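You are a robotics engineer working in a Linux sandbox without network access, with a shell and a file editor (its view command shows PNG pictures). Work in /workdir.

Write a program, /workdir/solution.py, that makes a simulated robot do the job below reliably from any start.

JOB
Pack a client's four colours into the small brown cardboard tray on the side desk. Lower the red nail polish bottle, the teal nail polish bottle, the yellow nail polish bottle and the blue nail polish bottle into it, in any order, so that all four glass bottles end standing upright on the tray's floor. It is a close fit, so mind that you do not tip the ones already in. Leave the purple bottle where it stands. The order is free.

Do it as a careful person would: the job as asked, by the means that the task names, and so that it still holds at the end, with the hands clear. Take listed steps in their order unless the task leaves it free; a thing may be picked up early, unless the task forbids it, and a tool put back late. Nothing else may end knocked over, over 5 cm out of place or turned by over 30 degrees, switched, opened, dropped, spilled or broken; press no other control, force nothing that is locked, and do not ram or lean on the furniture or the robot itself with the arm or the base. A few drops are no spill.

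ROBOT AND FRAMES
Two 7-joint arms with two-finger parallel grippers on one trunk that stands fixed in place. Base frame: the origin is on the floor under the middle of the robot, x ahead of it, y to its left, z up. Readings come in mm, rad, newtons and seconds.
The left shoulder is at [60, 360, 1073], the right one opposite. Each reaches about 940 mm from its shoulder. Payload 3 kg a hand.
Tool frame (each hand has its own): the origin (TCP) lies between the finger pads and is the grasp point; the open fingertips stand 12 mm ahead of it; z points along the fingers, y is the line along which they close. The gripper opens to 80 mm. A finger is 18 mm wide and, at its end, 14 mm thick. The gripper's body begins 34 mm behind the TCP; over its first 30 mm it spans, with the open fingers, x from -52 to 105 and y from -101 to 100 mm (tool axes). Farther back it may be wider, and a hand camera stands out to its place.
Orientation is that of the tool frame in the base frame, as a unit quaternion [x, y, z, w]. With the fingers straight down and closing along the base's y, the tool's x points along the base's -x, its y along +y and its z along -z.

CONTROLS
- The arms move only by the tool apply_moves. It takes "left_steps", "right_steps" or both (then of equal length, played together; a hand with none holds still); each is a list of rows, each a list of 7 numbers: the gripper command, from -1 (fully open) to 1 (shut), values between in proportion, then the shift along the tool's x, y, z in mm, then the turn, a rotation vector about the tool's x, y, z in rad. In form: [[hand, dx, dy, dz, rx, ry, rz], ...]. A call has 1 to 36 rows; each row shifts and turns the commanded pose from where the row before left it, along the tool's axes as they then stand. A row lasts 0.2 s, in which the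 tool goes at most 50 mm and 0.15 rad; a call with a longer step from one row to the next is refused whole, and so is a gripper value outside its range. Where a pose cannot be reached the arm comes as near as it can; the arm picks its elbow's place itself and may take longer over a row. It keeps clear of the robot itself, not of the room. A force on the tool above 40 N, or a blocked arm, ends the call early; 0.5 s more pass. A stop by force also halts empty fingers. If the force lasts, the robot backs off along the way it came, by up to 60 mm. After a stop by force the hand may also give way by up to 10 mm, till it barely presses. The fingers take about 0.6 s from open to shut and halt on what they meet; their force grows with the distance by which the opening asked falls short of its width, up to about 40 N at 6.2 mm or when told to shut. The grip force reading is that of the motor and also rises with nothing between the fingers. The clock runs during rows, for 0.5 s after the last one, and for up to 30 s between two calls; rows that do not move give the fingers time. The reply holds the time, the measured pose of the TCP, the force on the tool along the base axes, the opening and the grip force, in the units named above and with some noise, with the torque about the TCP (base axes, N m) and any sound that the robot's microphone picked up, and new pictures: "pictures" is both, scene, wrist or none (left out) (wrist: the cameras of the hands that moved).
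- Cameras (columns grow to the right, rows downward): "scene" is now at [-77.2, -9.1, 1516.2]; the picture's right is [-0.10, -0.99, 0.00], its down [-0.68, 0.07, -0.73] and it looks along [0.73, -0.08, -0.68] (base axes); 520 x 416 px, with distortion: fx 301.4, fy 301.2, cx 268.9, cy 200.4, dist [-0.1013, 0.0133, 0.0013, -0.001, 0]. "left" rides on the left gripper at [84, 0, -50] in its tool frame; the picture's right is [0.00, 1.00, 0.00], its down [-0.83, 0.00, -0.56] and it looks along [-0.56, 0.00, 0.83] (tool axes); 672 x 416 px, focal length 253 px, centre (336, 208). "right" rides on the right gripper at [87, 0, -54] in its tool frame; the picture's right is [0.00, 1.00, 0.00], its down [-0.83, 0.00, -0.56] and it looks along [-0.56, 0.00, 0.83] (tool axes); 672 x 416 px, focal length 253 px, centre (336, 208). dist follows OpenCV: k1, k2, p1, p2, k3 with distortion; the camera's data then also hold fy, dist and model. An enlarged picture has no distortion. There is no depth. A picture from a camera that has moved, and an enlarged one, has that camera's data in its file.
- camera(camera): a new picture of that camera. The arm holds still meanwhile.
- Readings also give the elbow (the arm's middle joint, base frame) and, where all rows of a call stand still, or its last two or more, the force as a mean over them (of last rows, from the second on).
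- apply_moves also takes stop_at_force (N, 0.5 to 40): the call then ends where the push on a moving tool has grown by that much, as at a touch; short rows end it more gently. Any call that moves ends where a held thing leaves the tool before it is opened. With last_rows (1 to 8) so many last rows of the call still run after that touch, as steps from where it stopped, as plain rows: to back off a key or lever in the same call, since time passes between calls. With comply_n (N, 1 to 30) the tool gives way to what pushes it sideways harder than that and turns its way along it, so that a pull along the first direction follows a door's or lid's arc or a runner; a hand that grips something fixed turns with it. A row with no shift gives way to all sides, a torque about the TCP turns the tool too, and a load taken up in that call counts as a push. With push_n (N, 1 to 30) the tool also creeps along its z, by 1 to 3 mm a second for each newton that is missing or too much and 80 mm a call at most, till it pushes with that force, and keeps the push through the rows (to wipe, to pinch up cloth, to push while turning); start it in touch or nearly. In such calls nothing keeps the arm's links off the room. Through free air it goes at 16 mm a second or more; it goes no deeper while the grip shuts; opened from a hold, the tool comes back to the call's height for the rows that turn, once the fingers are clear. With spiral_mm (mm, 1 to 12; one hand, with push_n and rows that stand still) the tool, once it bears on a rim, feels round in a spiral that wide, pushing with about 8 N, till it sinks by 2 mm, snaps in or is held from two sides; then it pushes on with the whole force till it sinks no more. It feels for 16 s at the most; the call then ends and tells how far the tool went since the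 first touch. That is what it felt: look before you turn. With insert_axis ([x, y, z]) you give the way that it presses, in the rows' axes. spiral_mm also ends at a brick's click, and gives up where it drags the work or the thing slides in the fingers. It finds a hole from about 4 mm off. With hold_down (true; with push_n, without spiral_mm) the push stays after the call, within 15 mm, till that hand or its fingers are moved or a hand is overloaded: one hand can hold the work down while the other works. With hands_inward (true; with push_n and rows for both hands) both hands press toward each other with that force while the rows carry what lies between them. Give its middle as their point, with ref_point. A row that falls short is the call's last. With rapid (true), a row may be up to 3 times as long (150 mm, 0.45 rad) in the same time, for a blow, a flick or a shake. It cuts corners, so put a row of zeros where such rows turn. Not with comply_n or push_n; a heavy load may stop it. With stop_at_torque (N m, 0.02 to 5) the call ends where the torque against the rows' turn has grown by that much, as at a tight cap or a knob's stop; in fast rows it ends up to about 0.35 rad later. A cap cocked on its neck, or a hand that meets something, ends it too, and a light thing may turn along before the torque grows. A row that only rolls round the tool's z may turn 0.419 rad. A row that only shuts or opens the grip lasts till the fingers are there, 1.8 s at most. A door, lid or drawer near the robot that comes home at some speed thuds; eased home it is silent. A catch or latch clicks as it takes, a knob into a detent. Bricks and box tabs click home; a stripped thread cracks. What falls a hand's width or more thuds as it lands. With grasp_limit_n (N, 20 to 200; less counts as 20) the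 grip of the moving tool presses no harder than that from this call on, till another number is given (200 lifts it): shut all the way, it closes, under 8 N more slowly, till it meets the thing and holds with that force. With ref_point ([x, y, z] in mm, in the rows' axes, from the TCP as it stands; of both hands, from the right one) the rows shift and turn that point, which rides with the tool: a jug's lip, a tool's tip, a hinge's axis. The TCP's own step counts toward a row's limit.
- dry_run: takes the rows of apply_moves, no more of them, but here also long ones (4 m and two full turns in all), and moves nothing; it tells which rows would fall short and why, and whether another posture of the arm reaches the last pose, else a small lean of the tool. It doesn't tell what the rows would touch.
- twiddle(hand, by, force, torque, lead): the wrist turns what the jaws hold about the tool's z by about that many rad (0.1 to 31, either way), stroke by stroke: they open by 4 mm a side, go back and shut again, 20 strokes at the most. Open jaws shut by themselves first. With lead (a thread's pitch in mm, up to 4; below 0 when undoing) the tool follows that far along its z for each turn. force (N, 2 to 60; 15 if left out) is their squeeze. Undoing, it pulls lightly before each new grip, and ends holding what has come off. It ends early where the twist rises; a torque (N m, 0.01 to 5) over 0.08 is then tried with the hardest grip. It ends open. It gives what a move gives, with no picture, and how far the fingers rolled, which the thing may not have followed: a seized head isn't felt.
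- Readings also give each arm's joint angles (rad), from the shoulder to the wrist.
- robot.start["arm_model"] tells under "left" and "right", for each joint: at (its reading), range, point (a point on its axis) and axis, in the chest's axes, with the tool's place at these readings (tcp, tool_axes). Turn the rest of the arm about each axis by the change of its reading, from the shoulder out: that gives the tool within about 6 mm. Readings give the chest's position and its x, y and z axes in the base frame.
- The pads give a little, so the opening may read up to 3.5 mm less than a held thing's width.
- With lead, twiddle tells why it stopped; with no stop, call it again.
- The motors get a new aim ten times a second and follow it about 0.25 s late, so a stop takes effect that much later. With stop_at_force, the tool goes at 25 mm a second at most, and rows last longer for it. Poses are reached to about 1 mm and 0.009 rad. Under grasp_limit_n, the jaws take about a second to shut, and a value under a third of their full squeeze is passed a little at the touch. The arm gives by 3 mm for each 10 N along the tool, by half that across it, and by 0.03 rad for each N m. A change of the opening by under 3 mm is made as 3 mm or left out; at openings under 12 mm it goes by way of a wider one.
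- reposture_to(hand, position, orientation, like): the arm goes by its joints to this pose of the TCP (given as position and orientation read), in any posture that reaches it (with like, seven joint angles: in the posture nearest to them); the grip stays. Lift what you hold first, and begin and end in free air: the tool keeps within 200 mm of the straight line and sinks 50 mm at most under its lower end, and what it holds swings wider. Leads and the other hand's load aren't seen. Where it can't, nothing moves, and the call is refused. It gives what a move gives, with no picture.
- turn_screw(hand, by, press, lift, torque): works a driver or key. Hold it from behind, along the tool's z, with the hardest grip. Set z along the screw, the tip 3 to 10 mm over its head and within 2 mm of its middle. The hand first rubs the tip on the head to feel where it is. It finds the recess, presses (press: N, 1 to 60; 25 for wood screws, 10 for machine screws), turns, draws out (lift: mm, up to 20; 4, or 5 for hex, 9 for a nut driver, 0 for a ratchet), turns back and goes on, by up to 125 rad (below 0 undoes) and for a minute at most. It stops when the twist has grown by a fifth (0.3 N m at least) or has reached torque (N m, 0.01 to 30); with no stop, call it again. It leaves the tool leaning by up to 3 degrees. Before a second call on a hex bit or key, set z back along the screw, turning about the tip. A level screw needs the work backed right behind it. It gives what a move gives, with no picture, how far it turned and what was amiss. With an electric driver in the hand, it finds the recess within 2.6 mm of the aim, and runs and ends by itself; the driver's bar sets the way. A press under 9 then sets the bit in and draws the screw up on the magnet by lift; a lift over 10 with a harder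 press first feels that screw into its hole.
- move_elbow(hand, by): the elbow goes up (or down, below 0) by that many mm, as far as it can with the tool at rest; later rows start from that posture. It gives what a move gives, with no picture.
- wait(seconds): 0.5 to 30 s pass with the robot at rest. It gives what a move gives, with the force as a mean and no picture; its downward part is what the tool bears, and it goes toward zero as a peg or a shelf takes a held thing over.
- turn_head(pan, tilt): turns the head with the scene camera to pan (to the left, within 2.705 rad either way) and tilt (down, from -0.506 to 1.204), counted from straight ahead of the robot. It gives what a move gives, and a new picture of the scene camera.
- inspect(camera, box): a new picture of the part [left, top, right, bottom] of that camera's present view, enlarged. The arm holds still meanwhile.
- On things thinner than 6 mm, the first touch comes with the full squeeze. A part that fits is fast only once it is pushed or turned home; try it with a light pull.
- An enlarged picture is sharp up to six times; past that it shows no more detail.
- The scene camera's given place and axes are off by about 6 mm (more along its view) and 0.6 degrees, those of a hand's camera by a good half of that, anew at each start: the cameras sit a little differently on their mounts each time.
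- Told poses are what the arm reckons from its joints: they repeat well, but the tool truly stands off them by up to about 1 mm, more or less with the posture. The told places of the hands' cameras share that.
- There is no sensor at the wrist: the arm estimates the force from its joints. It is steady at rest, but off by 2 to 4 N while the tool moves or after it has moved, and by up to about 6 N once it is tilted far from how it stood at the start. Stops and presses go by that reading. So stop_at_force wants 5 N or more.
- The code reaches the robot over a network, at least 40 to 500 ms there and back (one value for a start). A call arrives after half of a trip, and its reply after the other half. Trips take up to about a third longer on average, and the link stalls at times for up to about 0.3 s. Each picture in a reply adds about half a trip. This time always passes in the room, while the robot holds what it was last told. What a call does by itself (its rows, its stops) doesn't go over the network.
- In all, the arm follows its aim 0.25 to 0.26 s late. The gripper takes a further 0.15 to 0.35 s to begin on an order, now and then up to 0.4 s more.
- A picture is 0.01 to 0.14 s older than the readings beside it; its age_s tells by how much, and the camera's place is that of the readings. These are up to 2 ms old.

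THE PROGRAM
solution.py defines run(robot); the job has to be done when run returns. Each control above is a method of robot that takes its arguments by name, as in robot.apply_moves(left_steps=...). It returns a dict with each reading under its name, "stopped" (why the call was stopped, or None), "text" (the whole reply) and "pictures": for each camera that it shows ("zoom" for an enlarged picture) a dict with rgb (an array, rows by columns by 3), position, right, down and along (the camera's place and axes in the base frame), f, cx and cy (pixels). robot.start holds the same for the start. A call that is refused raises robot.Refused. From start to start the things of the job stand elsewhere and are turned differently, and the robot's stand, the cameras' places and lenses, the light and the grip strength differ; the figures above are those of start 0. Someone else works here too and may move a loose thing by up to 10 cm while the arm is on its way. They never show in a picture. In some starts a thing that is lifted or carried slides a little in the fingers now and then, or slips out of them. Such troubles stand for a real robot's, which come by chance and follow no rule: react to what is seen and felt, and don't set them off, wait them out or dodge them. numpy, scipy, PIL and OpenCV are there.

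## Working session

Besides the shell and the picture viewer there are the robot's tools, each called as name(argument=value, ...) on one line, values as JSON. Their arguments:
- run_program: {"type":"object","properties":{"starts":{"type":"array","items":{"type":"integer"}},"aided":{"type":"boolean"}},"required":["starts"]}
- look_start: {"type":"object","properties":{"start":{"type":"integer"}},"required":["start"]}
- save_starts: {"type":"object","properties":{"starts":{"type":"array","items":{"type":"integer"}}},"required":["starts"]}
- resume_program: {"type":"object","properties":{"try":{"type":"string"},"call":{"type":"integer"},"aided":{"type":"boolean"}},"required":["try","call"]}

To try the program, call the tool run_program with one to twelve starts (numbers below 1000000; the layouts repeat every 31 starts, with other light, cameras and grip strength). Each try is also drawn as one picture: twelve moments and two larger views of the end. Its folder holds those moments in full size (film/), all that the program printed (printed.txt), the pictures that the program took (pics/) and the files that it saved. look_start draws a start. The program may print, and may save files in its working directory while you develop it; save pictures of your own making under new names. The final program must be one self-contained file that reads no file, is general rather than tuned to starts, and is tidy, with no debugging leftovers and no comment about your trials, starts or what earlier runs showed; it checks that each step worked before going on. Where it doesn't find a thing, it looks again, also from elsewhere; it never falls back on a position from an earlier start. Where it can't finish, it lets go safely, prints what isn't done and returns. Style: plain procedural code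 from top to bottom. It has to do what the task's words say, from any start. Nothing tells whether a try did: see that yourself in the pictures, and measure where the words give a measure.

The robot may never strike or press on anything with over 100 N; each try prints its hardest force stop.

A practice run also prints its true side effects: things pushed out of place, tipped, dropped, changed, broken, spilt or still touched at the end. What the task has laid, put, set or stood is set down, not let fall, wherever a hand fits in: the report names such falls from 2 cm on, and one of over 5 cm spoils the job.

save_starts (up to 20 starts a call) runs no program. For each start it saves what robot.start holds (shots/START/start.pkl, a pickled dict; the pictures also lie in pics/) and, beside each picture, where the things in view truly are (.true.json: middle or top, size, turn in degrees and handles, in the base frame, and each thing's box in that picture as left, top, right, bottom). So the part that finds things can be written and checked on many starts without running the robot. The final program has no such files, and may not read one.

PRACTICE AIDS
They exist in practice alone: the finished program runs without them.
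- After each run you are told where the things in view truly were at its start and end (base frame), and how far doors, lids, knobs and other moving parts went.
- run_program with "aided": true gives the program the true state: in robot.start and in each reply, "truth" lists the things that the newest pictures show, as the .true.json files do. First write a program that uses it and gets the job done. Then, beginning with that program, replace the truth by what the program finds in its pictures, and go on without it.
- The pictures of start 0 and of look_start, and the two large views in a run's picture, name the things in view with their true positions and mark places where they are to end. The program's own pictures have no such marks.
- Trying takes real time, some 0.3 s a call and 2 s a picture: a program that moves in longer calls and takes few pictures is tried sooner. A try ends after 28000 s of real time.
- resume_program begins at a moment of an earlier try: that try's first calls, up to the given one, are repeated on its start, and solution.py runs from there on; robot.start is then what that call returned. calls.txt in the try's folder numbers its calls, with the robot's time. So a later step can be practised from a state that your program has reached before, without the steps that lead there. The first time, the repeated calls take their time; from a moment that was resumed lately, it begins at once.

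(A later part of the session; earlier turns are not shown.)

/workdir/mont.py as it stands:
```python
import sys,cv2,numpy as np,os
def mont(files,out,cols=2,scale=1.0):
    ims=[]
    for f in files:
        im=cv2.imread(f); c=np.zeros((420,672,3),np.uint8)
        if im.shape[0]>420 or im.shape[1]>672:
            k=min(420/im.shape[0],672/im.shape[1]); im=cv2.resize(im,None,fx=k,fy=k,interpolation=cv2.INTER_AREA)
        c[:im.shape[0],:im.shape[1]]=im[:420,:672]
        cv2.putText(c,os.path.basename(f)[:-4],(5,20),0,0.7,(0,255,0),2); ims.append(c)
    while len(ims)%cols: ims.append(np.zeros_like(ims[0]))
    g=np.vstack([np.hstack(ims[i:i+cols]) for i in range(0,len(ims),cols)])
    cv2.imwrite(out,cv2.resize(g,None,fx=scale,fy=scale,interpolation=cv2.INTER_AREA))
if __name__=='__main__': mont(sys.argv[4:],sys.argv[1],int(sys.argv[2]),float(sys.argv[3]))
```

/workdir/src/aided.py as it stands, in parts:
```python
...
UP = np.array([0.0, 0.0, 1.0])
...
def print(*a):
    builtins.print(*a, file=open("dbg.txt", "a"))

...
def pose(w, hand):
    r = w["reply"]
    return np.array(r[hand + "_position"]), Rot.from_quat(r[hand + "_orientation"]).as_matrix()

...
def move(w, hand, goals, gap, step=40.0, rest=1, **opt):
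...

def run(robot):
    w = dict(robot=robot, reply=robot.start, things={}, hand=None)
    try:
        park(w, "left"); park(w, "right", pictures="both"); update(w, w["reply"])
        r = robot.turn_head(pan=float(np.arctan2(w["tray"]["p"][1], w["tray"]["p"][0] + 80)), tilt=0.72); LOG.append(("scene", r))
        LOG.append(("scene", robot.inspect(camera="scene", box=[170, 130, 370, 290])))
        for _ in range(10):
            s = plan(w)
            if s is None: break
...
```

run_program(starts=[2,8,27,1,4,5,6,7], aided=true)

```text
start 2: the program ran to its end; ended at 83 s after 43 calls; force stops 0; side effects: none; picture: runs/006_start2/film.png
truly, at the start (base frame, mm): nail polish bottle middle [827.0, 233.0, 789.0], turned -45.0 degrees; trinket tray top [827.0, 64.0, 773.0], turned -47.0 degrees; nail polish bottle middle [721.0, 170.0, 789.0], turned -45.0 degrees; nail polish bottle middle [658.0, 64.0, 789.0], turned -45.0 degrees; nail polish bottle middle [728.0, -49.0, 789.0], turned -45.0 degrees; nail polish bottle cap middle [728.0, -49.0, 826.0], turned -45.0 degrees; nail polish bottle cap middle [658.0, 64.0, 826.0], turned -45.0 degrees; nail polish bottle cap middle [721.0, 170.0, 826.0], turned -45.0 degrees; nail polish bottle cap middle [891.0, -99.0, 826.0], turned -45.0 degrees; nail polish bottle cap middle [827.0, 233.0, 826.0], turned -45.0 degrees; nail polish bottle middle [891.0, -99.0, 789.0], turned -45.0 degrees; trinket tray middle [827.0, 64.0, 788.0], turned -45.0 degrees
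truly, at the end (base frame, mm): nail polish bottle middle [832.0, 31.0, 792.0], turned -29.0 degrees; trinket tray top [828.0, 64.0, 773.0], turned -47.0 degrees; nail polish bottle middle [823.0, 98.0, 792.0], turned -48.0 degrees; nail polish bottle middle [860.0, 60.0, 792.0], turned -39.0 degrees; nail polish bottle middle [794.0, 67.0, 792.0], turned -7.0 degrees; nail art chest first left drawer middle [424.0, -667.0, 907.0], slid to 0.0 (shut 0.0, open 92.0); nail art chest second left drawer middle [424.0, -667.0, 858.0], slid to 0.0 (shut 0.0, open 92.0); nail art chest third left drawer middle [424.0, -667.0, 809.0], slid to 0.0 (shut 0.0, open 92.0); nail art chest fourth left drawer middle [424.0, -667.0, 760.0], slid to -0.0 (shut 0.0, open 92.0); nail art chest second centre drawer middle [355.0, -736.0, 858.0], slid to 0.0 (shut 0.0, open 92.0); nail art chest middle [361.0, -742.0, 840.0], turned -135.0 degrees; nail art chest third centre drawer middle [355.0, -736.0, 809.0], slid to 0.0 (shut 0.0, open 92.0)
truly, parts that move: nail art chest first left drawer slides from 0 (shut) to 92 (open) mm: 0 at the start, 0 to 0 on the way, 0 at the end; nail art chest second left drawer slides from 0 (shut) to 92 (open) mm: 0 at the start, 0 to 0 on the way, 0 at the end; nail art chest third left drawer slides from 0 (shut) to 92 (open) mm: 0 at the start, 0 to 0 on the way, 0 at the end; nail art chest fourth left drawer slides from 0 (shut) to 92 (open) mm: -0 at the start, -0 to -0 on the way, -0 at the end; nail art chest second centre drawer slides from 0 (shut) to 92 (open) mm: 0 at the start, 0 to 0 on the way, 0 at the end; nail art chest third centre drawer slides from 0 (shut) to 92 (open) mm: 0 at the start, 0 to 0 on the way, 0 at the end

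start 8: the program ran to its end; ended at 100 s after 46 calls; force stops 0; side effects: desk polish tipped; picture: runs/006_start8/film.png
truly, at the start (base frame, mm): nail polish bottle middle [827.0, -20.0, 789.0], turned -45.0 degrees; trinket tray top [827.0, -190.0, 773.0], turned -47.0 degrees; nail polish bottle middle [721.0, -84.0, 789.0], turned -45.0 degrees; nail polish bottle middle [657.0, -190.0, 789.0], turned -45.0 degrees; nail polish bottle middle [728.0, -303.0, 789.0], turned -45.0 degrees; nail polish bottle cap middle [657.0, -190.0, 826.0], turned -45.0 degrees; nail polish bottle cap middle [728.0, -303.0, 826.0], turned -45.0 degrees; nail art chest first left drawer middle [425.0, -666.0, 907.0], slid to 0.0 (shut 0.0, open 92.0); nail polish bottle cap middle [721.0, -84.0, 826.0], turned -45.0 degrees; star charm middle [420.0, -640.0, 847.0], turned -48.0 degrees; nail art chest second left drawer middle [425.0, -666.0, 858.0], slid to 0.0 (shut 0.0, open 92.0); nail polish bottle cap middle [827.0, -20.0, 826.0], turned -45.0 degrees; nail art chest third left drawer middle [425.0, -666.0, 809.0], slid to 0.0 (shut 0.0, open 92.0); nail art chest first centre drawer middle [355.0, -736.0, 907.0], slid to 0.0 (shut 0.0, open 92.0); nail art chest fourth left drawer middle [425.0, -666.0, 760.0], slid to -0.0 (shut 0.0, open 92.0)
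truly, at the end (base frame, mm): nail polish bottle middle [861.0, -193.0, 792.0], turned -61.0 degrees; trinket tray top [827.0, -190.0, 773.0], turned -47.0 degrees; nail polish bottle middle [793.0, -186.0, 792.0], turned -45.0 degrees; nail polish bottle middle [823.0, -157.0, 792.0], turned -46.0 degrees; nail polish bottle middle [784.0, -295.0, 785.0], turned -21.0 degrees; nail art chest first left drawer middle [425.0, -666.0, 907.0], slid to 0.0 (shut 0.0, open 92.0); nail art chest second left drawer middle [425.0, -666.0, 858.0], slid to 0.0 (shut 0.0, open 92.0); nail art chest third left drawer middle [425.0, -666.0, 809.0], slid to 0.0 (shut 0.0, open 92.0); nail art chest first centre drawer middle [355.0, -736.0, 907.0], slid to 0.0 (shut 0.0, open 92.0); nail art chest fourth left drawer middle [425.0, -666.0, 760.0], slid to -0.0 (shut 0.0, open 92.0); nail art chest second centre drawer middle [355.0, -736.0, 858.0], slid to 0.0 (shut 0.0, open 92.0); nail art chest middle [361.0, -742.0, 840.0], turned -135.0 degrees; nail art chest third centre drawer middle [355.0, -736.0, 809.0], slid to 0.0 (shut 0.0, open 92.0); nail polish bottle cap middle [771.0, -330.0, 785.0], turned -21.0 degrees
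truly, parts that move: nail art chest first left drawer slides from 0 (shut) to 92 (open) mm: 0 at the start, 0 to 0 on the way, 0 at the end; nail art chest second left drawer slides from 0 (shut) to 92 (open) mm: 0 at the start, 0 to 0 on the way, 0 at the end; nail art chest third left drawer slides from 0 (shut) to 92 (open) mm: 0 at the start, 0 to 0 on the way, 0 at the end; nail art chest first centre drawer slides from 0 (shut) to 92 (open) mm: 0 at the start, 0 to 0 on the way, 0 at the end; nail art chest fourth left drawer slides from 0 (shut) to 92 (open) mm: -0 at the start, -0 to -0 on the way, -0 at the end; nail art chest second centre drawer slides from 0 (shut) to 92 (open) mm: 0 at the start, 0 to 0 on the way, 0 at the end; nail art chest third centre drawer slides from 0 (shut) to 92 (open) mm: 0 at the start, 0 to 0 on the way, 0 at the end

start 27: the program ran to its end; ended at 96 s after 40 calls; force stops 0; side effects: none; picture: runs/006_start27/film.png
truly, at the start (base frame, mm): nail polish bottle middle [810.0, 146.0, 789.0], turned -45.0 degrees; trinket tray top [810.0, -24.0, 773.0], turned -47.0 degrees; nail polish bottle middle [704.0, 82.0, 789.0], turned -45.0 degrees; nail polish bottle middle [641.0, -24.0, 789.0], turned -45.0 degrees; nail polish bottle middle [711.0, -137.0, 789.0], turned -45.0 degrees; nail polish bottle cap middle [711.0, -137.0, 826.0], turned -45.0 degrees; nail polish bottle cap middle [641.0, -24.0, 826.0], turned -45.0 degrees; nail polish bottle cap middle [704.0, 82.0, 826.0], turned -45.0 degrees; nail polish bottle cap middle [810.0, 146.0, 826.0], turned -45.0 degrees; nail polish bottle cap middle [874.0, -187.0, 826.0], turned -45.0 degrees; trinket tray middle [810.0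, -24.0, 788.0], turned -45.0 degrees; nail polish bottle middle [874.0, -187.0, 789.0], turned -45.0 degrees
truly, at the end (base frame, mm): nail polish bottle middle [806.0, 10.0, 792.0], turned -54.0 degrees; trinket tray top [810.0, -24.0, 773.0], turned -47.0 degrees; nail polish bottle middle [844.0, -29.0, 792.0], turned -47.0 degrees; nail polish bottle middle [815.0, -56.0, 792.0], turned -43.0 degrees; nail polish bottle middle [778.0, -20.0, 792.0], turned -49.0 degrees; nail art chest first left drawer middle [460.0, -702.0, 907.0], slid to 0.0 (shut 0.0, open 92.0); nail art chest second left drawer middle [460.0, -702.0, 858.0], slid to 0.0 (shut 0.0, open 92.0); nail art chest third left drawer middle [460.0, -702.0, 809.0], slid to 0.0 (shut 0.0, open 92.0); nail art chest first centre drawer middle [390.0, -772.0, 907.0], slid to 0.0 (shut 0.0, open 92.0); nail art chest fourth left drawer middle [460.0, -702.0, 760.0], slid to -0.0 (shut 0.0, open 92.0); nail art chest second centre drawer middle [390.0, -772.0, 858.0], slid to 0.0 (shut 0.0, open 92.0)
truly, parts that move: nail art chest first left drawer slides from 0 (shut) to 92 (open) mm: 0 at the start, 0 to 0 on the way, 0 at the end; nail art chest second left drawer slides from 0 (shut) to 92 (open) mm: 0 at the start, 0 to 0 on the way, 0 at the end; nail art chest third left drawer slides from 0 (shut) to 92 (open) mm: 0 at the start, 0 to 0 on the way, 0 at the end; nail art chest first centre drawer slides from 0 (shut) to 92 (open) mm: 0 at the start, 0 to 0 on the way, 0 at the end; nail art chest fourth left drawer slides from 0 (shut) to 92 (open) mm: -0 at the start, -0 to -0 on the way, -0 at the end; nail art chest second centre drawer slides from 0 (shut) to 92 (open) mm: 0 at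 the start, 0 to 0 on the way, 0 at the end

start 1: the program ran to its end; ended at 45 s after 21 calls; force stops 0; side effects: desk polish tipped; picture: runs/006_start1/film.png
truly, at the start (base frame, mm): nail polish bottle middle [802.0, 5.0, 789.0], turned -45.0 degrees; trinket tray top [802.0, -165.0, 773.0], turned -47.0 degrees; nail polish bottle middle [696.0, -59.0, 789.0], turned -45.0 degrees; nail polish bottle middle [632.0, -165.0, 789.0], turned -45.0 degrees; nail polish bottle middle [703.0, -278.0, 789.0], turned -45.0 degrees; nail polish bottle cap middle [632.0, -165.0, 826.0], turned -45.0 degrees; nail polish bottle cap middle [703.0, -278.0, 826.0], turned -45.0 degrees; nail polish bottle cap middle [696.0, -59.0, 826.0], turned -45.0 degrees; nail polish bottle cap middle [802.0, 5.0, 826.0], turned -45.0 degrees; nail art chest first left drawer middle [425.0, -666.0, 907.0], slid to 0.0 (shut 0.0, open 92.0); nail art chest second left drawer middle [425.0, -666.0, 858.0], slid to 0.0 (shut 0.0, open 92.0); nail art chest third left drawer middle [425.0, -666.0, 809.0], slid to 0.0 (shut 0.0, open 92.0); nail art chest fourth left drawer middle [425.0, -666.0, 760.0], slid to -0.0 (shut 0.0, open 92.0); trinket tray middle [802.0, -165.0, 788.0], turned -45.0 degrees
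truly, at the end (base frame, mm): nail polish bottle middle [784.0, -24.0, 785.0], turned -12.0 degrees; trinket tray top [802.0, -165.0, 773.0], turned -47.0 degrees; nail polish bottle middle [696.0, -59.0, 789.0], turned -45.0 degrees; nail polish bottle middle [632.0, -165.0, 789.0], turned -45.0 degrees; nail polish bottle middle [703.0, -278.0, 789.0], turned -45.0 degrees; nail art chest first left drawer middle [425.0, -666.0, 907.0], slid to 0.0 (shut 0.0, open 92.0); nail art chest second left drawer middle [425.0, -666.0, 858.0], slid to 0.0 (shut 0.0, open 92.0); nail polish bottle cap middle [632.0, -165.0, 826.0], turned -45.0 degrees; nail polish bottle cap middle [703.0, -278.0, 826.0], turned -45.0 degrees; nail art chest third left drawer middle [425.0, -666.0, 809.0], slid to 0.0 (shut 0.0, open 92.0); nail art chest first centre drawer middle [355.0, -736.0, 907.0], slid to 0.0 (shut 0.0, open 92.0); nail art chest fourth left drawer middle [425.0, -666.0, 760.0], slid to -0.0 (shut 0.0, open 92.0); nail art chest second centre drawer middle [355.0, -736.0, 858.0], slid to 0.0 (shut 0.0, open 92.0); nail art chest middle [361.0, -742.0, 840.0], turned -135.0 degrees; nail art chest third centre drawer middle [355.0, -736.0, 809.0], slid to 0.0 (shut 0.0, open 92.0)
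truly, parts that move: nail art chest first left drawer slides from 0 (shut) to 92 (open) mm: 0 at the start, 0 to 0 on the way, 0 at the end; nail art chest second left drawer slides from 0 (shut) to 92 (open) mm: 0 at the start, 0 to 0 on the way, 0 at the end; nail art chest third left drawer slides from 0 (shut) to 92 (open) mm: 0 at the start, 0 to 0 on the way, 0 at the end; nail art chest fourth left drawer slides from 0 (shut) to 92 (open) mm: -0 at the start, -0 to -0 on the way, -0 at the end; nail art chest second centre drawer slides from 0 (shut) to 92 (open) mm: 0 at the start, 0 to 0 on the way, 0 at the end; nail art chest third centre drawer slides from 0 (shut) to 92 (open) mm: 0 at the start, 0 to 0 on the way, 0 at the end; nail art chest first centre drawer slides from 0 (shut) to 92 (open) mm: 0 at the start, 0 to 0 on the way, 0 at the end

start 4: the program ran to its end; ended at 74 s after 38 calls; force stops 0; side effects: none; picture: runs/006_start4/film.png
truly, at the start (base frame, mm): nail polish bottle middle [658.0, 64.0, 789.0], turned -45.0 degrees; trinket tray top [658.0, -106.0, 773.0], turned -47.0 degrees; nail polish bottle middle [552.0, 0.0, 789.0], turned -45.0 degrees; nail polish bottle middle [488.0, -106.0, 789.0], turned -45.0 degrees; nail polish bottle middle [559.0, -219.0, 789.0], turned -45.0 degrees; nail polish bottle cap middle [559.0, -219.0, 826.0], turned -45.0 degrees; nail polish bottle cap middle [721.0, -269.0, 826.0], turned -45.0 degrees; nail polish bottle cap middle [658.0, 64.0, 826.0], turned -45.0 degrees; nail polish bottle middle [721.0, -269.0, 789.0], turned -45.0 degrees; nail polish bottle cap middle [552.0, 0.0, 826.0], turned -45.0 degrees; nail polish bottle cap middle [488.0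, -106.0, 826.0], turned -45.0 degrees; trinket tray middle [658.0, -106.0, 788.0], turned -45.0 degrees; nail art chest first left drawer middle [424.0, -667.0, 907.0], slid to 0.0 (shut 0.0, open 92.0); nail art chest second left drawer middle [424.0, -667.0, 858.0], slid to 0.0 (shut 0.0, open 92.0); nail art chest third left drawer middle [424.0, -667.0, 809.0], slid to 0.0 (shut 0.0, open 92.0); nail art chest fourth left drawer middle [424.0, -667.0, 760.0], slid to -0.0 (shut 0.0, open 92.0)
truly, at the end (base frame, mm): nail polish bottle middle [625.0, -102.0, 792.0], turned -55.0 degrees; trinket tray top [658.0, -106.0, 773.0], turned -47.0 degrees; nail polish bottle middle [691.0, -111.0, 792.0], turned -49.0 degrees; nail polish bottle middle [654.0, -73.0, 792.0], turned -50.0 degrees; nail polish bottle middle [662.0, -139.0, 792.0], turned -60.0 degrees; nail art chest first left drawer middle [424.0, -667.0, 907.0], slid to 0.0 (shut 0.0, open 92.0); nail art chest second left drawer middle [424.0, -667.0, 858.0], slid to 0.0 (shut 0.0, open 92.0); nail art chest third left drawer middle [424.0, -667.0, 809.0], slid to 0.0 (shut 0.0, open 92.0); nail polish bottle cap middle [721.0, -269.0, 826.0], turned -45.0 degrees; nail polish bottle cap middle [625.0, -102.0, 829.0], turned -55.0 degrees; nail polish bottle cap middle [662.0, -139.0, 829.0], turned -60.0 degrees; nail art chest first centre drawer middle [355.0, -736.0, 907.0], slid to 0.0 (shut 0.0, open 92.0); nail art chest fourth left drawer middle [424.0, -667.0, 760.0], slid to -0.0 (shut 0.0, open 92.0); nail polish bottle middle [721.0, -269.0, 789.0], turned -45.0 degrees; nail art chest second centre drawer middle [355.0, -736.0, 858.0], slid to 0.0 (shut 0.0, open 92.0); nail polish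 bottle cap middle [654.0, -73.0, 829.0], turned -50.0 degrees
truly, parts that move: nail art chest first left drawer slides from 0 (shut) to 92 (open) mm: 0 at the start, 0 to 0 on the way, 0 at the end; nail art chest second left drawer slides from 0 (shut) to 92 (open) mm: 0 at the start, 0 to 0 on the way, 0 at the end; nail art chest third left drawer slides from 0 (shut) to 92 (open) mm: 0 at the start, 0 to 0 on the way, 0 at the end; nail art chest fourth left drawer slides from 0 (shut) to 92 (open) mm: -0 at the start, -0 to -0 on the way, -0 at the end; nail art chest first centre drawer slides from 0 (shut) to 92 (open) mm: 0 at the start, 0 to 0 on the way, 0 at the end; nail art chest second centre drawer slides from 0 (shut) to 92 (open) mm: 0 at the start, 0 to 0 on the way, 0 at the end

start 5: the program ran to its end; ended at 102 s after 39 calls; force stops 0; side effects: none; picture: runs/006_start5/film.png
truly, at the start (base frame, mm): nail polish bottle middle [761.0, 168.0, 789.0], turned -45.0 degrees; trinket tray top [762.0, -2.0, 773.0], turned -47.0 degrees; nail polish bottle middle [655.0, 104.0, 789.0], turned -45.0 degrees; nail polish bottle middle [592.0, -2.0, 789.0], turned -45.0 degrees; nail polish bottle middle [663.0, -115.0, 789.0], turned -45.0 degrees; nail polish bottle cap middle [663.0, -115.0, 826.0], turned -45.0 degrees; nail polish bottle cap middle [592.0, -2.0, 826.0], turned -45.0 degrees; nail polish bottle cap middle [825.0, -164.0, 826.0], turned -45.0 degrees; nail polish bottle middle [825.0, -164.0, 789.0], turned -45.0 degrees; trinket tray middle [762.0, -2.0, 788.0], turned -45.0 degrees; nail polish bottle cap middle [655.0, 104.0, 826.0], turned -45.0 degrees
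truly, at the end (base frame, mm): nail polish bottle middle [759.0, 31.0, 792.0], turned -55.0 degrees; trinket tray top [762.0, -2.0, 773.0], turned -47.0 degrees; nail polish bottle middle [796.0, -6.0, 792.0], turned -48.0 degrees; nail polish bottle middle [767.0, -35.0, 792.0], turned -44.0 degrees; nail polish bottle middle [730.0, 2.0, 792.0], turned -5.0 degrees; nail art chest first left drawer middle [425.0, -666.0, 907.0], slid to 0.0 (shut 0.0, open 92.0); nail art chest second left drawer middle [425.0, -666.0, 858.0], slid to 0.0 (shut 0.0, open 92.0); nail art chest third left drawer middle [425.0, -666.0, 809.0], slid to 0.0 (shut 0.0, open 92.0); nail art chest first centre drawer middle [355.0, -736.0, 907.0], slid to 0.0 (shut 0.0, open 92.0); nail art chest fourth left drawer middle [425.0, -666.0, 760.0], slid to -0.0 (shut 0.0, open 92.0); nail art chest second centre drawer middle [355.0, -736.0, 858.0], slid to 0.0 (shut 0.0, open 92.0); nail art chest middle [361.0, -742.0, 840.0], turned -135.0 degrees; nail art chest third centre drawer middle [355.0, -736.0, 809.0], slid to 0.0 (shut 0.0, open 92.0)
truly, parts that move: nail art chest first left drawer slides from 0 (shut) to 92 (open) mm: 0 at the start, 0 to 0 on the way, 0 at the end; nail art chest second left drawer slides from 0 (shut) to 92 (open) mm: 0 at the start, 0 to 0 on the way, 0 at the end; nail art chest third left drawer slides from 0 (shut) to 92 (open) mm: 0 at the start, 0 to 0 on the way, 0 at the end; nail art chest first centre drawer slides from 0 (shut) to 92 (open) mm: 0 at the start, 0 to 0 on the way, 0 at the end; nail art chest fourth left drawer slides from 0 (shut) to 92 (open) mm: -0 at the start, -0 to -0 on the way, -0 at the end; nail art chest second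 centre drawer slides from 0 (shut) to 92 (open) mm: 0 at the start, 0 to 0 on the way, 0 at the end; nail art chest third centre drawer slides from 0 (shut) to 92 (open) mm: 0 at the start, 0 to 0 on the way, 0 at the end

start 6: the program ran to its end; ended at 98 s after 43 calls; force stops 0; side effects: none; picture: runs/006_start6/film.png
truly, at the start (base frame, mm): nail polish bottle middle [799.0, 7.0, 789.0], turned -45.0 degrees; trinket tray top [799.0, -162.0, 773.0], turned -47.0 degrees; nail polish bottle middle [693.0, -56.0, 789.0], turned -45.0 degrees; nail polish bottle middle [629.0, -162.0, 789.0], turned -45.0 degrees; nail polish bottle middle [700.0, -275.0, 789.0], turned -45.0 degrees; nail polish bottle cap middle [629.0, -162.0, 826.0], turned -45.0 degrees; nail polish bottle cap middle [693.0, -56.0, 826.0], turned -45.0 degrees; nail polish bottle cap middle [700.0, -275.0, 826.0], turned -45.0 degrees; nail polish bottle cap middle [799.0, 7.0, 826.0], turned -45.0 degrees; nail art chest first left drawer middle [425.0, -666.0, 907.0], slid to 0.0 (shut 0.0, open 92.0); nail art chest second left drawer middle [425.0, -666.0, 858.0], slid to 0.0 (shut 0.0, open 92.0); nail polish bottle cap middle [863.0, -325.0, 826.0], turned -45.0 degrees; trinket tray middle [799.0, -162.0, 788.0], turned -45.0 degrees
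truly, at the end (base frame, mm): nail polish bottle middle [832.0, -165.0, 792.0], turned -58.0 degrees; trinket tray top [799.0, -162.0, 773.0], turned -47.0 degrees; nail polish bottle middle [803.0, -195.0, 792.0], turned -48.0 degrees; nail polish bottle middle [795.0, -128.0, 792.0], turned -48.0 degrees; nail polish bottle middle [767.0, -158.0, 792.0], turned -47.0 degrees; nail art chest first left drawer middle [425.0, -666.0, 907.0], slid to 0.0 (shut 0.0, open 92.0); nail art chest second left drawer middle [425.0, -666.0, 858.0], slid to 0.0 (shut 0.0, open 92.0); nail art chest third left drawer middle [425.0, -666.0, 809.0], slid to 0.0 (shut 0.0, open 92.0); nail art chest first centre drawer middle [355.0, -736.0, 907.0], slid to 0.0 (shut 0.0, open 92.0); nail art chest fourth left drawer middle [425.0, -666.0, 760.0], slid to -0.0 (shut 0.0, open 92.0); nail art chest second centre drawer middle [355.0, -736.0, 858.0], slid to 0.0 (shut 0.0, open 92.0); nail art chest middle [361.0, -742.0, 840.0], turned -135.0 degrees; nail art chest third centre drawer middle [355.0, -736.0, 809.0], slid to 0.0 (shut 0.0, open 92.0)
truly, parts that move: nail art chest first left drawer slides from 0 (shut) to 92 (open) mm: 0 at the start, 0 to 0 on the way, 0 at the end; nail art chest second left drawer slides from 0 (shut) to 92 (open) mm: 0 at the start, 0 to 0 on the way, 0 at the end; nail art chest third left drawer slides from 0 (shut) to 92 (open) mm: 0 at the start, 0 to 0 on the way, 0 at the end; nail art chest fourth left drawer slides from 0 (shut) to 92 (open) mm: -0 at the start, -0 to -0 on the way, -0 at the end; nail art chest second centre drawer slides from 0 (shut) to 92 (open) mm: 0 at the start, 0 to 0 on the way, 0 at the end; nail art chest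 third centre drawer slides from 0 (shut) to 92 (open) mm: 0 at the start, 0 to 0 on the way, 0 at the end; nail art chest first centre drawer slides from 0 (shut) to 92 (open) mm: 0 at the start, 0 to 0 on the way, 0 at the end

start 7: the program ran to its end; ended at 76 s after 38 calls; force stops 0; side effects: none; picture: runs/006_start7/film.png
truly, at the start (base frame, mm): nail polish bottle middle [807.0, 0.0, 789.0], turned -45.0 degrees; trinket tray top [807.0, -170.0, 773.0], turned -47.0 degrees; nail polish bottle middle [701.0, -64.0, 789.0], turned -45.0 degrees; nail polish bottle middle [637.0, -170.0, 789.0], turned -45.0 degrees; nail polish bottle middle [708.0, -283.0, 789.0], turned -45.0 degrees; nail polish bottle cap middle [708.0, -283.0, 826.0], turned -45.0 degrees; nail polish bottle cap middle [807.0, 0.0, 826.0], turned -45.0 degrees; nail polish bottle cap middle [637.0, -170.0, 826.0], turned -45.0 degrees; nail polish bottle cap middle [701.0, -64.0, 826.0], turned -45.0 degrees; star charm middle [455.0, -675.0, 847.0], turned -48.0 degrees; nail art chest first left drawer middle [460.0, -702.0, 907.0], slid to 0.0 (shut 0.0, open 92.0); nail art chest second left drawer middle [460.0, -702.0, 858.0], slid to 0.0 (shut 0.0, open 92.0); star charm middle [459.0, -675.0, 798.0], turned -70.0 degrees; nail art chest third left drawer middle [460.0, -702.0, 809.0], slid to 0.0 (shut 0.0, open 92.0); nail art chest fourth left drawer middle [460.0, -702.0, 760.0], slid to -0.0 (shut 0.0, open 92.0); nail art chest first centre drawer middle [390.0, -772.0, 907.0], slid to 0.0 (shut 0.0, open 92.0)
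truly, at the end (base frame, mm): nail polish bottle middle [840.0, -174.0, 792.0], turned -58.0 degrees; trinket tray top [807.0, -170.0, 773.0], turned -47.0 degrees; nail polish bottle middle [811.0, -203.0, 792.0], turned -49.0 degrees; nail polish bottle middle [803.0, -137.0, 792.0], turned -46.0 degrees; nail polish bottle middle [775.0, -166.0, 792.0], turned -46.0 degrees; nail art chest first left drawer middle [460.0, -702.0, 907.0], slid to 0.0 (shut 0.0, open 92.0); nail art chest second left drawer middle [460.0, -702.0, 858.0], slid to 0.0 (shut 0.0, open 92.0); nail art chest third left drawer middle [460.0, -702.0, 809.0], slid to 0.0 (shut 0.0, open 92.0); nail art chest first centre drawer middle [390.0, -772.0, 907.0], slid to 0.0 (shut 0.0, open 92.0); nail art chest fourth left drawer middle [460.0, -702.0, 760.0], slid to -0.0 (shut 0.0, open 92.0); nail art chest second centre drawer middle [390.0, -772.0, 858.0], slid to 0.0 (shut 0.0, open 92.0)
truly, parts that move: nail art chest first left drawer slides from 0 (shut) to 92 (open) mm: 0 at the start, 0 to 0 on the way, 0 at the end; nail art chest second left drawer slides from 0 (shut) to 92 (open) mm: 0 at the start, 0 to 0 on the way, 0 at the end; nail art chest third left drawer slides from 0 (shut) to 92 (open) mm: 0 at the start, 0 to 0 on the way, 0 at the end; nail art chest fourth left drawer slides from 0 (shut) to 92 (open) mm: -0 at the start, -0 to -0 on the way, -0 at the end; nail art chest first centre drawer slides from 0 (shut) to 92 (open) mm: 0 at the start, 0 to 0 on the way, 0 at the end; nail art chest second centre drawer slides from 0 (shut) to 92 (open) mm: 0 at the start, 0 to 0 on the way, 0 at the end
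```

```bash
cd /workdir/runs; for d in 006*; do echo == $d; grep -h "plan\|DIFF\|MOVED\|LOST\|FALL\|END\|high" $d/dbg.txt | cut -c1-190 | sed "s/'//g; s/name: nail polish bottle, //"; done
```

```text
== 006_start1
plan 7.3 {colour: red, slot: 0, hand: right, tilt: 20, pick: 26, place: 14}
   DIFF red [ -4.  -1. -45.] {centre: [798.0, 4.0, 789.0], size: [31.0, 29.0, 38.0], yaw: -48.0, tilt: 0, foot_top_z: [770.0, 808.0]}
LOST oints allow a turn about the tools z of: [5.585, -0.698]
plan 4.9 {colour: red, slot: 0, hand: right, tilt: 20, pick: 26, place: 14}
   DIFF red [ -5.   1. -45.] {centre: [793.0, 5.0, 789.0], size: [31.0, 29.0, 38.0], yaw: -49.0, tilt: 0, foot_top_z: [770.0, 808.0]}
LOST oints allow a turn about the tools z of: [5.585, -0.698]
plan 4.7 {colour: red, slot: 0, hand: right, tilt: 20, pick: 26, place: 14}
   DIFF red [ -9. -29. -49.] {centre: [784.0, -24.0, 785.0], size: [31.0, 29.0, 38.0], yaw: -12.0, tilt: 90, foot_top_z: [764.0, 806.0]}
LOST right joints allow a turn about the tools z of: [5.585, -0.698]
   DIFF red [0. 0. 0.] {centre: [784.0, -24.0, 785.0], size: [31.0, 29.0, 38.0], yaw: -12.0, tilt: 90, foot_top_z: [764.0, 806.0]}
plan 2.5 {colour: red, slot: 0, hand: right, tilt: 14, pick: 25, place: 14}
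FALLEN
   DIFF red [0. 0. 0.] {centre: [784.0, -24.0, 785.0], size: [31.0, 29.0, 38.0], yaw: -12.0, tilt: 90, foot_top_z: [764.0, 806.0]}
END {red: ([-112.0, 87.0, -4.0], 90), teal: ([-150.0, 0.0, 0.0], 0), yellow: ([-120.0, -120.0, 0.0], 0), blue: ([10.0, -150.0, 0.0], 0), purple: ([161.0, -70.0, 0.0], 0)}
== 006_start2
plan 27.0 {colour: yellow, slot: 0, hand: left, tilt: 26, pick: -26, place: -21}
plan 13.9 {colour: teal, slot: 2, hand: left, tilt: 14, pick: -16, place: -19}
plan 12.8 {colour: red, slot: 1, hand: left, tilt: 26, pick: -9, place: 7}
  high carry
plan 2.5 {colour: blue, slot: 3, hand: left, tilt: 14, pick: -31, place: 8}
   DIFF blue [ -1.   0. -45.] {centre: [727.0, -49.0, 789.0], size: [31.0, 29.0, 38.0], yaw: -47.0, tilt: 0, foot_top_z: [770.0, 808.0]}
LOST  joints allow a turn about the tools z of: [0.873, -5.585]
plan 2.5 {colour: blue, slot: 3, hand: left, tilt: 14, pick: -32, place: 8}
END {red: ([26.0, -21.0, 3.0], 0), teal: ([-28.0, 21.0, 3.0], 0), yellow: ([25.0, 20.0, 3.0], 0), blue: ([-26.0, -22.0, 3.0], 0), purple: ([160.0, -71.0, 0.0], 0)}
== 006_start27
plan 18.8 {colour: teal, slot: 0, hand: right, tilt: 26, pick: 24, place: 23}
plan 7.1 {colour: yellow, slot: 1, hand: right, tilt: 14, pick: 20, place: 22}
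plan 6.5 {colour: red, slot: 2, hand: left, tilt: 20, pick: -16, place: -25}
plan 3.2 {colour: blue, slot: 3, hand: right, tilt: 14, pick: 19, place: 15}
END {red: ([-27.0, 21.0, 3.0], 0), teal: ([28.0, 21.0, 3.0], 0), yellow: ([26.0, -19.0, 3.0], 0), blue: ([-25.0, -20.0, 3.0], 0), purple: ([161.0, -70.0, 0.0], 0)}
== 006_start4
plan 3.5 {colour: yellow, slot: 2, hand: right, tilt: 8, pick: 31, place: 26}
plan 2.0 {colour: red, slot: 3, hand: right, tilt: 8, pick: 35, place: 25}
  high carry
plan 3.8 {colour: teal, slot: 0, hand: right, tilt: 8, pick: 6, place: 2}
  high carry
plan 1.8 {colour: blue, slot: 1, hand: right, tilt: 8, pick: 16, place: 0}
END {red: ([-26.0, -21.0, 3.0], 0), teal: ([27.0, 20.0, 3.0], 0), yellow: ([-26.0, 21.0, 3.0], 0), blue: ([26.0, -21.0, 3.0], 0), purple: ([160.0, -71.0, 0.0], 0)}
== 006_start5
plan 6.3 {colour: teal, slot: 0, hand: right, tilt: 14, pick: 28, place: 26}
plan 1.5 {colour: yellow, slot: 1, hand: right, tilt: 8, pick: 34, place: 35}
plan 3.1 {colour: red, slot: 2, hand: left, tilt: 8, pick: -15, place: -25}
plan 1.8 {colour: blue, slot: 3, hand: left, tilt: 8, pick: -38, place: 2}
END {red: ([-25.0, 21.0, 3.0], 0), teal: ([27.0, 21.0, 3.0], 0), yellow: ([27.0, -20.0, 3.0], 0), blue: ([-25.0, -20.0, 3.0], 0), purple: ([159.0, -70.0, 0.0], 0)}
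== 006_start6
plan 7.1 {colour: red, slot: 0, hand: right, tilt: 20, pick: 26, place: 14}
plan 1.6 {colour: yellow, slot: 2, hand: right, tilt: 8, pick: 9, place: 7}
   DIFF yellow [ -2.   0. -45.] {centre: [627.0, -162.0, 789.0], size: [29.0, 24.0, 38.0], yaw: -36.0, tilt: 0, foot_top_z: [770.0, 808.0]}
LOST ]
plan 1.5 {colour: yellow, slot: 2, hand: right, tilt: 8, pick: 19, place: 7}
plan 0.9 {colour: teal, slot: 1, hand: right, tilt: 8, pick: 26, place: 23}
plan 0.4 {colour: blue, slot: 3, hand: right, tilt: 8, pick: 8, place: 6}
END {red: ([25.0, 21.0, 3.0], 0), teal: ([26.0, -21.0, 3.0], 0), yellow: ([-27.0, 21.0, 3.0], 0), blue: ([-25.0, -20.0, 3.0], 0), purple: ([161.0, -70.0, 0.0], 0)}
== 006_start7
plan 7.7 {colour: red, slot: 0, hand: right, tilt: 20, pick: 26, place: 13}
plan 1.6 {colour: teal, slot: 1, hand: right, tilt: 8, pick: 25, place: 22}
plan 1.1 {colour: yellow, slot: 2, hand: right, tilt: 8, pick: 8, place: 7}
plan 0.4 {colour: blue, slot: 3, hand: right, tilt: 8, pick: 7, place: 5}
END {red: ([26.0, 21.0, 3.0], 0), teal: ([26.0, -21.0, 3.0], 0), yellow: ([-26.0, 21.0, 3.0], 0), blue: ([-25.0, -20.0, 3.0], 0), purple: ([161.0, -70.0, 0.0], 0)}
== 006_start8
plan 10.9 {colour: red, slot: 0, hand: right, tilt: 26, pick: 24, place: 12}
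   DIFF red [ -1.   3. -45.] {centre: [826.0, -17.0, 789.0], size: [31.0, 29.0, 38.0], yaw: -49.0, tilt: 0, foot_top_z: [770.0, 808.0]}
LOST llow a turn about the tools z of: [5.585, -0.698]
plan 9.0 {colour: red, slot: 0, hand: right, tilt: 26, pick: 24, place: 12}
plan 1.6 {colour: yellow, slot: 2, hand: right, tilt: 14, pick: 16, place: 15}
plan 0.9 {colour: teal, slot: 3, hand: right, tilt: 8, pick: 23, place: 23}
plan 0.5 {colour: blue, slot: 1, hand: right, tilt: 8, pick: 5, place: 0}
   DIFF blue [  2.  -2. -45.] {centre: [730.0, -305.0, 789.0], size: [31.0, 29.0, 38.0], yaw: -40.0, tilt: 0, foot_top_z: [770.0, 808.0]}
LOST  joints allow a turn about the tools z of: [5.76, -1.047]
plan 0.5 {colour: blue, slot: 1, hand: right, tilt: 8, pick: 5, place: 0}
   DIFF blue [-46.9 -72.1 -49. ] {centre: [784.0, -295.0, 785.0], size: [31.0, 29.0, 38.0], yaw: -21.0, tilt: 90, foot_top_z: [765.0, 804.0]}
LOST oints allow a turn about the tools z of: [5.411, -0.873]
   DIFF blue [0. 0. 0.] {centre: [784.0, -295.0, 785.0], size: [31.0, 29.0, 38.0], yaw: -21.0, tilt: 90, foot_top_z: [765.0, 804.0]}
plan 0.5 {colour: blue, slot: 1, hand: right, tilt: 8, pick: 5, place: 0}
FALLEN
   DIFF blue [0. 0. 0.] {centre: [784.0, -295.0, 785.0], size: [31.0, 29.0, 38.0], yaw: -21.0, tilt: 90, foot_top_z: [765.0, 804.0]}
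END {red: ([26.0, 22.0, 3.0], 0), teal: ([-27.0, -21.0, 3.0], 0), yellow: ([-26.0, 21.0, 3.0], 0), blue: ([44.0, -105.0, -4.0], 90), purple: ([159.0, -70.0, 0.0], 0)}
```

```bash
cd /workdir/runs; cut -c1-330 006_start1/dbg.txt | grep -v "^left\|^right\|^chest\|^head\|DIFF\|LOST" | sed 's/q \[[^]]*\]//' | cut -c1-230 | head -24; echo; grep -B2 -h "DIFF.*-4[59]" 006_start[268]/dbg.txt | grep -v DIFF| sed 's/q \[[^]]*\]//' | cut -c1-200; cat 006_start1/calls.txt | tr '\n' ';'; ls 006_start1/pics | grep png | tr '\n' ' '
```

```text
  t=5.4 left err [ 0.1 -0.8  0.3] 0.003 gap 80.0 F [0.3, -0.8, 0.5]  None 
  t=11.0 right err [ 0.6 -0.5  0.6] 0.008 gap 80.0 F [0.2, 1.4, 1.7]  None 
plan 7.3 {'colour': 'red', 'slot': 0, 'hand': 'right', 'tilt': 20, 'pick': 26, 'place': 14}
  t=16.9 right err [ 0.7 -1.1 -2.2] 0.006 gap 40.0 F [-1.2, 0.1, 2.3]  None 
  t=18.6 right err [ 0.2 -0.5  1.1] 0.007 gap 40.0 F [-1.1, 1.2, 2.7]  None 
  t=20.0 right err [ 0.2  0.6 -0.6] 0.005 gap 15.9 F [-2.4, 1.5, 1.6]  None 
  t=21.3 right err [-1.1 -0.7 -0.7] 0.005 gap 0.0 F [-1.9, 0.4, 1.6]  stopped in row 4 (right hand): the held thing left the tool; the commanded pose is now the measured one ['stopped in row 4 (right hand): the held thing left the
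stopped in row 4 (right hand): the held thing left the tool; the commanded pose is now the measured one
  t=23.6 right err [-0.1 -0.1 -0.1] 0.005 gap 60.2 F [-0.4, 0.1, 1.4]  None 
plan 4.9 {'colour': 'red', 'slot': 0, 'hand': 'right', 'tilt': 20, 'pick': 26, 'place': 14}
  t=25.5 right err [-0.2  0.1  0.3] 0.004 gap 40.1 F [-2.7, 1.3, 1.5]  None 
  t=27.2 right err [ 0.5 -0.8 -0.4] 0.007 gap 40.1 F [-0.4, 0.3, 1.0]  None 
  t=28.6 right err [-0.4  0.5  0.3] 0.005 gap 15.8 F [-0.4, 2.5, 1.9]  None 
  t=29.9 right err [-0.1 -0.4 -0.4] 0.005 gap 0.0 F [-1.9, 0.9, 0.6]  stopped in row 4 (right hand): the held thing left the tool; the commanded pose is now the measured one ['stopped in row 4 (right hand): the held thing left the
stopped in row 4 (right hand): the held thing left the tool; the commanded pose is now the measured one
  t=32.1 right err [-0.1  0.2 -0.5] 0.002 gap 59.7 F [-1.8, 0.4, 0.5]  None 
plan 4.7 {'colour': 'red', 'slot': 0, 'hand': 'right', 'tilt': 20, 'pick': 26, 'place': 14}
  t=33.7 right err [ 0.  -0.3  0.3] 0.003 gap 39.7 F [-1.0, 0.9, 0.8]  None 
  t=35.4 right err [0.1 0.2 0.4] 0.003 gap 39.7 F [-1.4, 1.4, 2.9]  None 
  t=36.8 right err [0.1 0.2 0.4] 0.003 gap 15.8 F [-1.0, 1.1, 2.9]  None 
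  t=38.2 right err [-0.2 -0.2 -0.4] 0.005 gap 0.0 F [1.1, 0.7, 1.6]  stopped in row 4 (right hand): the held thing left the tool; the commanded pose is now the measured one ['stopped in row 4 (right hand): the held thing left the 
stopped in row 4 (right hand): the held thing left the tool; the commanded pose is now the measured one
  t=40.5 right err [ 0.2 -0.2  0.3] 0.005 gap 60.4 F [-1.7, 1.9, 1.7]  None 
plan 2.5 {'colour': 'red', 'slot': 0, 'hand': 'right', 'tilt': 14, 'pick': 25, 'place': 14}

  t=62.3 left err [ 0.  -0.9  0.3] 0.001 gap 15.8 F [-0.3, 1.6, 1.7]  None 
  t=63.5 left err [-0.3  1.2  0.1] 0.002 gap 0.0 F [0.1, 1.9, 0.1]  stopped in row 4 (left hand): the held thing left the tool; the commanded pose is now the measured one ['stopped in row 4 (left hand
--
  t=39.4 right err [-0.2  0.3  0. ] 0.01 gap 16.3 F [0.1, 0.2, 1.3]  None 
  t=40.8 right err [-0.4 -0.7  0.7] 0.004 gap 0.0 F [-0.7, -0.3, -0.3]  stopped in row 4 (right hand): the held thing left the tool; the commanded pose is now the measured one ['stopped in row 4 (righ
--
  t=21.2 right err [ 0.4 -0.1 -0.6] 0.008 gap 15.8 F [-0.8, -0.8, -0.1]  None 
  t=22.7 right err [0.  0.4 0.7] 0.006 gap 0.0 F [-0.5, -0.8, -0.3]  stopped in row 4 (right hand): the held thing left the tool; the commanded pose is now the measured one ['stopped in row 4 (right h
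--
  t=79.5 right err [-0.1  0.3  0.3] 0.005 gap 15.8 F [-0.2, -1.4, 0.0]  None 
  t=80.8 right err [ 0.  -0.2  0.6] 0.008 gap 0.0 F [-0.6, -1.1, -0.9]  stopped in row 4 (right hand): the held thing left the tool; the commanded pose is now the measured one ['stopped in row 4 (righ
--
  t=90.3 right err [-0.6  0.1 -0.9] 0.004 gap 15.8 F [-0.3, 0.1, -1.4]  None 
  t=92.0 right err [-20.  -16.2   0.8] 0.015 gap 0.0 F [-0.9, -1.3, -0.4]  stopped in row 5 (right hand): the held thing left the tool; the commanded pose is now the measured one ['stopped in row 5 (r
1 5.4 s apply_moves;2 11.0 s apply_moves;3 12.5 s turn_head;4 12.7 s inspect;5 16.9 s apply_moves;6 18.6 s apply_moves;7 20.0 s apply_moves;8 21.3 s apply_moves;9 23.6 s apply_moves;10 25.5 s apply_moves;11 27.2 s apply_moves;12 28.6 s apply_moves;13 29.9 s apply_moves;14 32.1 s apply_moves;15 33.7 s apply_moves;16 35.4 s apply_moves;17 36.8 s apply_moves;18 38.2 s apply_moves;19 40.5 s apply_moves;20 45.0 s apply_moves;21 45.2 s inspect;000_left.png 000_right.png 000_scene.png 003_right.png 003_scene.png 004_scene.png 005_zoom.png 006_right.png 007_right.png 010_right.png 011_right.png 011_scene.png 012_right.png 013_right.png 016_right.png 017_right.png 017_scene.png 018_right.png 019_right.png 021_right.png 023_right.png 023_scene.png 024_scene.png 025_zoom.png 
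```

```bash
cd /workdir/runs; rm -f ../v/m.png; python3 ../mont.py ../v/m.png 2 0.9 006_start1/pics/007_right.png 006_start1/pics/010_right.png 006_start1/pics/021_right.png 006_start1/pics/025_zoom.png && echo ok; python3 - <<'E'
import pickle
L=pickle.load(open('006_start1/log.pkl','rb'))
for h,r in L:
    if r.get('stopped'): print([l for l in r['text'].split('\n') if not l.startswith(('left','chest','head'))]); 
E
```

```text
ok
['time_s: 21.3', 'right_position: [800.9, 4.3, 874.3]', 'right_orientation: [0.959, 0.225, 0.17, -0.038]', 'right_wrist_force: [-1.9, 0.4, 1.6]', 'right_moment: [-0.01, 0.0, -0.13]', 'right_finger_gap: 0.0', 'right_gripper_force: 31.8', 'right_joint angles: [0.67, 0.998, -0.316, 1.183, 0.384, 0.658, -3.327]', 'right_elbow: [317.1, -189.0, 1177.9]', "right joints allow a turn about the tool's z of: [5.585, -0.698]", 'stopped in row 4 (right hand): the held thing left the tool; the commanded pose is now the measured one']
['time_s: 29.9', 'right_position: [797.9, 3.6, 874.6]', 'right_orientation: [0.959, 0.222, 0.171, -0.04]', 'right_wrist_force: [-1.9, 0.9, 0.6]', 'right_moment: [0.01, -0.11, 0.01]', 'right_finger_gap: 0.0', 'right_gripper_force: 30.3', 'right_joint angles: [0.656, 0.981, -0.288, 1.208, 0.356, 0.642, -3.311]', 'right_elbow: [316.9, -191.0, 1183.1]', "right joints allow a turn about the tool's z of: [5.585, -0.698]", 'stopped in row 4 (right hand): the held thing left the tool; the commanded pose is now the measured one']
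['time_s: 38.2', 'right_position: [792.8, 4.8, 874.6]', 'right_orientation: [0.959, 0.225, 0.169, -0.042]', 'right_wrist_force: [1.1, 0.7, 1.6]', 'right_moment: [-0.19, 0.29, -0.08]', 'right_finger_gap: 0.0', 'right_gripper_force: 32.5', 'right_joint angles: [0.641, 0.96, -0.255, 1.237, 0.326, 0.627, -3.306]', 'right_elbow: [317.1, -195.0, 1189.0]', "right joints allow a turn about the tool's z of: [5.585, -0.698]", 'stopped in row 4 (right hand): the held thing left the tool; the commanded pose is now the measured one']
```

View /workdir/v/m.png

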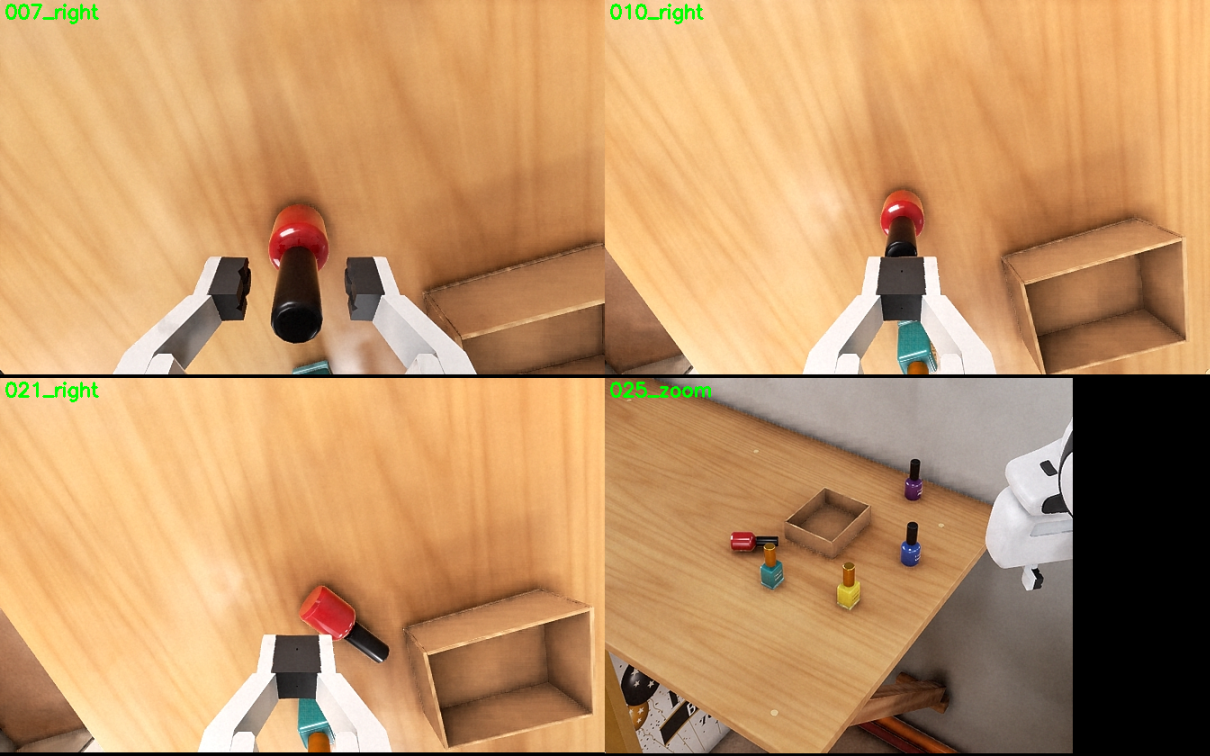

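```bash
cd /workdir; cat > src/exp1.py <<'E'
def run(robot):
    w = dict(robot=robot, reply=robot.start, things={}, hand=None)
    hand = "right"
    p, R = pose(w, hand)
    def show(r):
        t=[t for t in r["truth"] if t["name"]=="nail polish bottle"]
        t=min(t,key=lambda t:np.linalg.norm(np.array(t["centre"][:2])-r[hand+"_position"][:2]))
        builtins.print(r["time_s"], r[hand+"_position"], t["centre"], t["tilt"], t["yaw"], r[hand+"_finger_gap"], r[hand+"_gripper_force"], (r["stopped"] or "")[:60])
    for k in range(1, 10):
        r = move(w, hand, [(p + 5 * k * UP, R)], 0, rest=0, pictures="wrist"); show(r)
        if r["stopped"]: break
E
python3 - <<'E'
s=open('/workdir/src/aided.py').read()
open('/workdir/src/base.py','w').write(s[:s.index('def run(robot)')])
E
cat src/base.py src/exp1.py > solution.py
```

```text
(no output)
```

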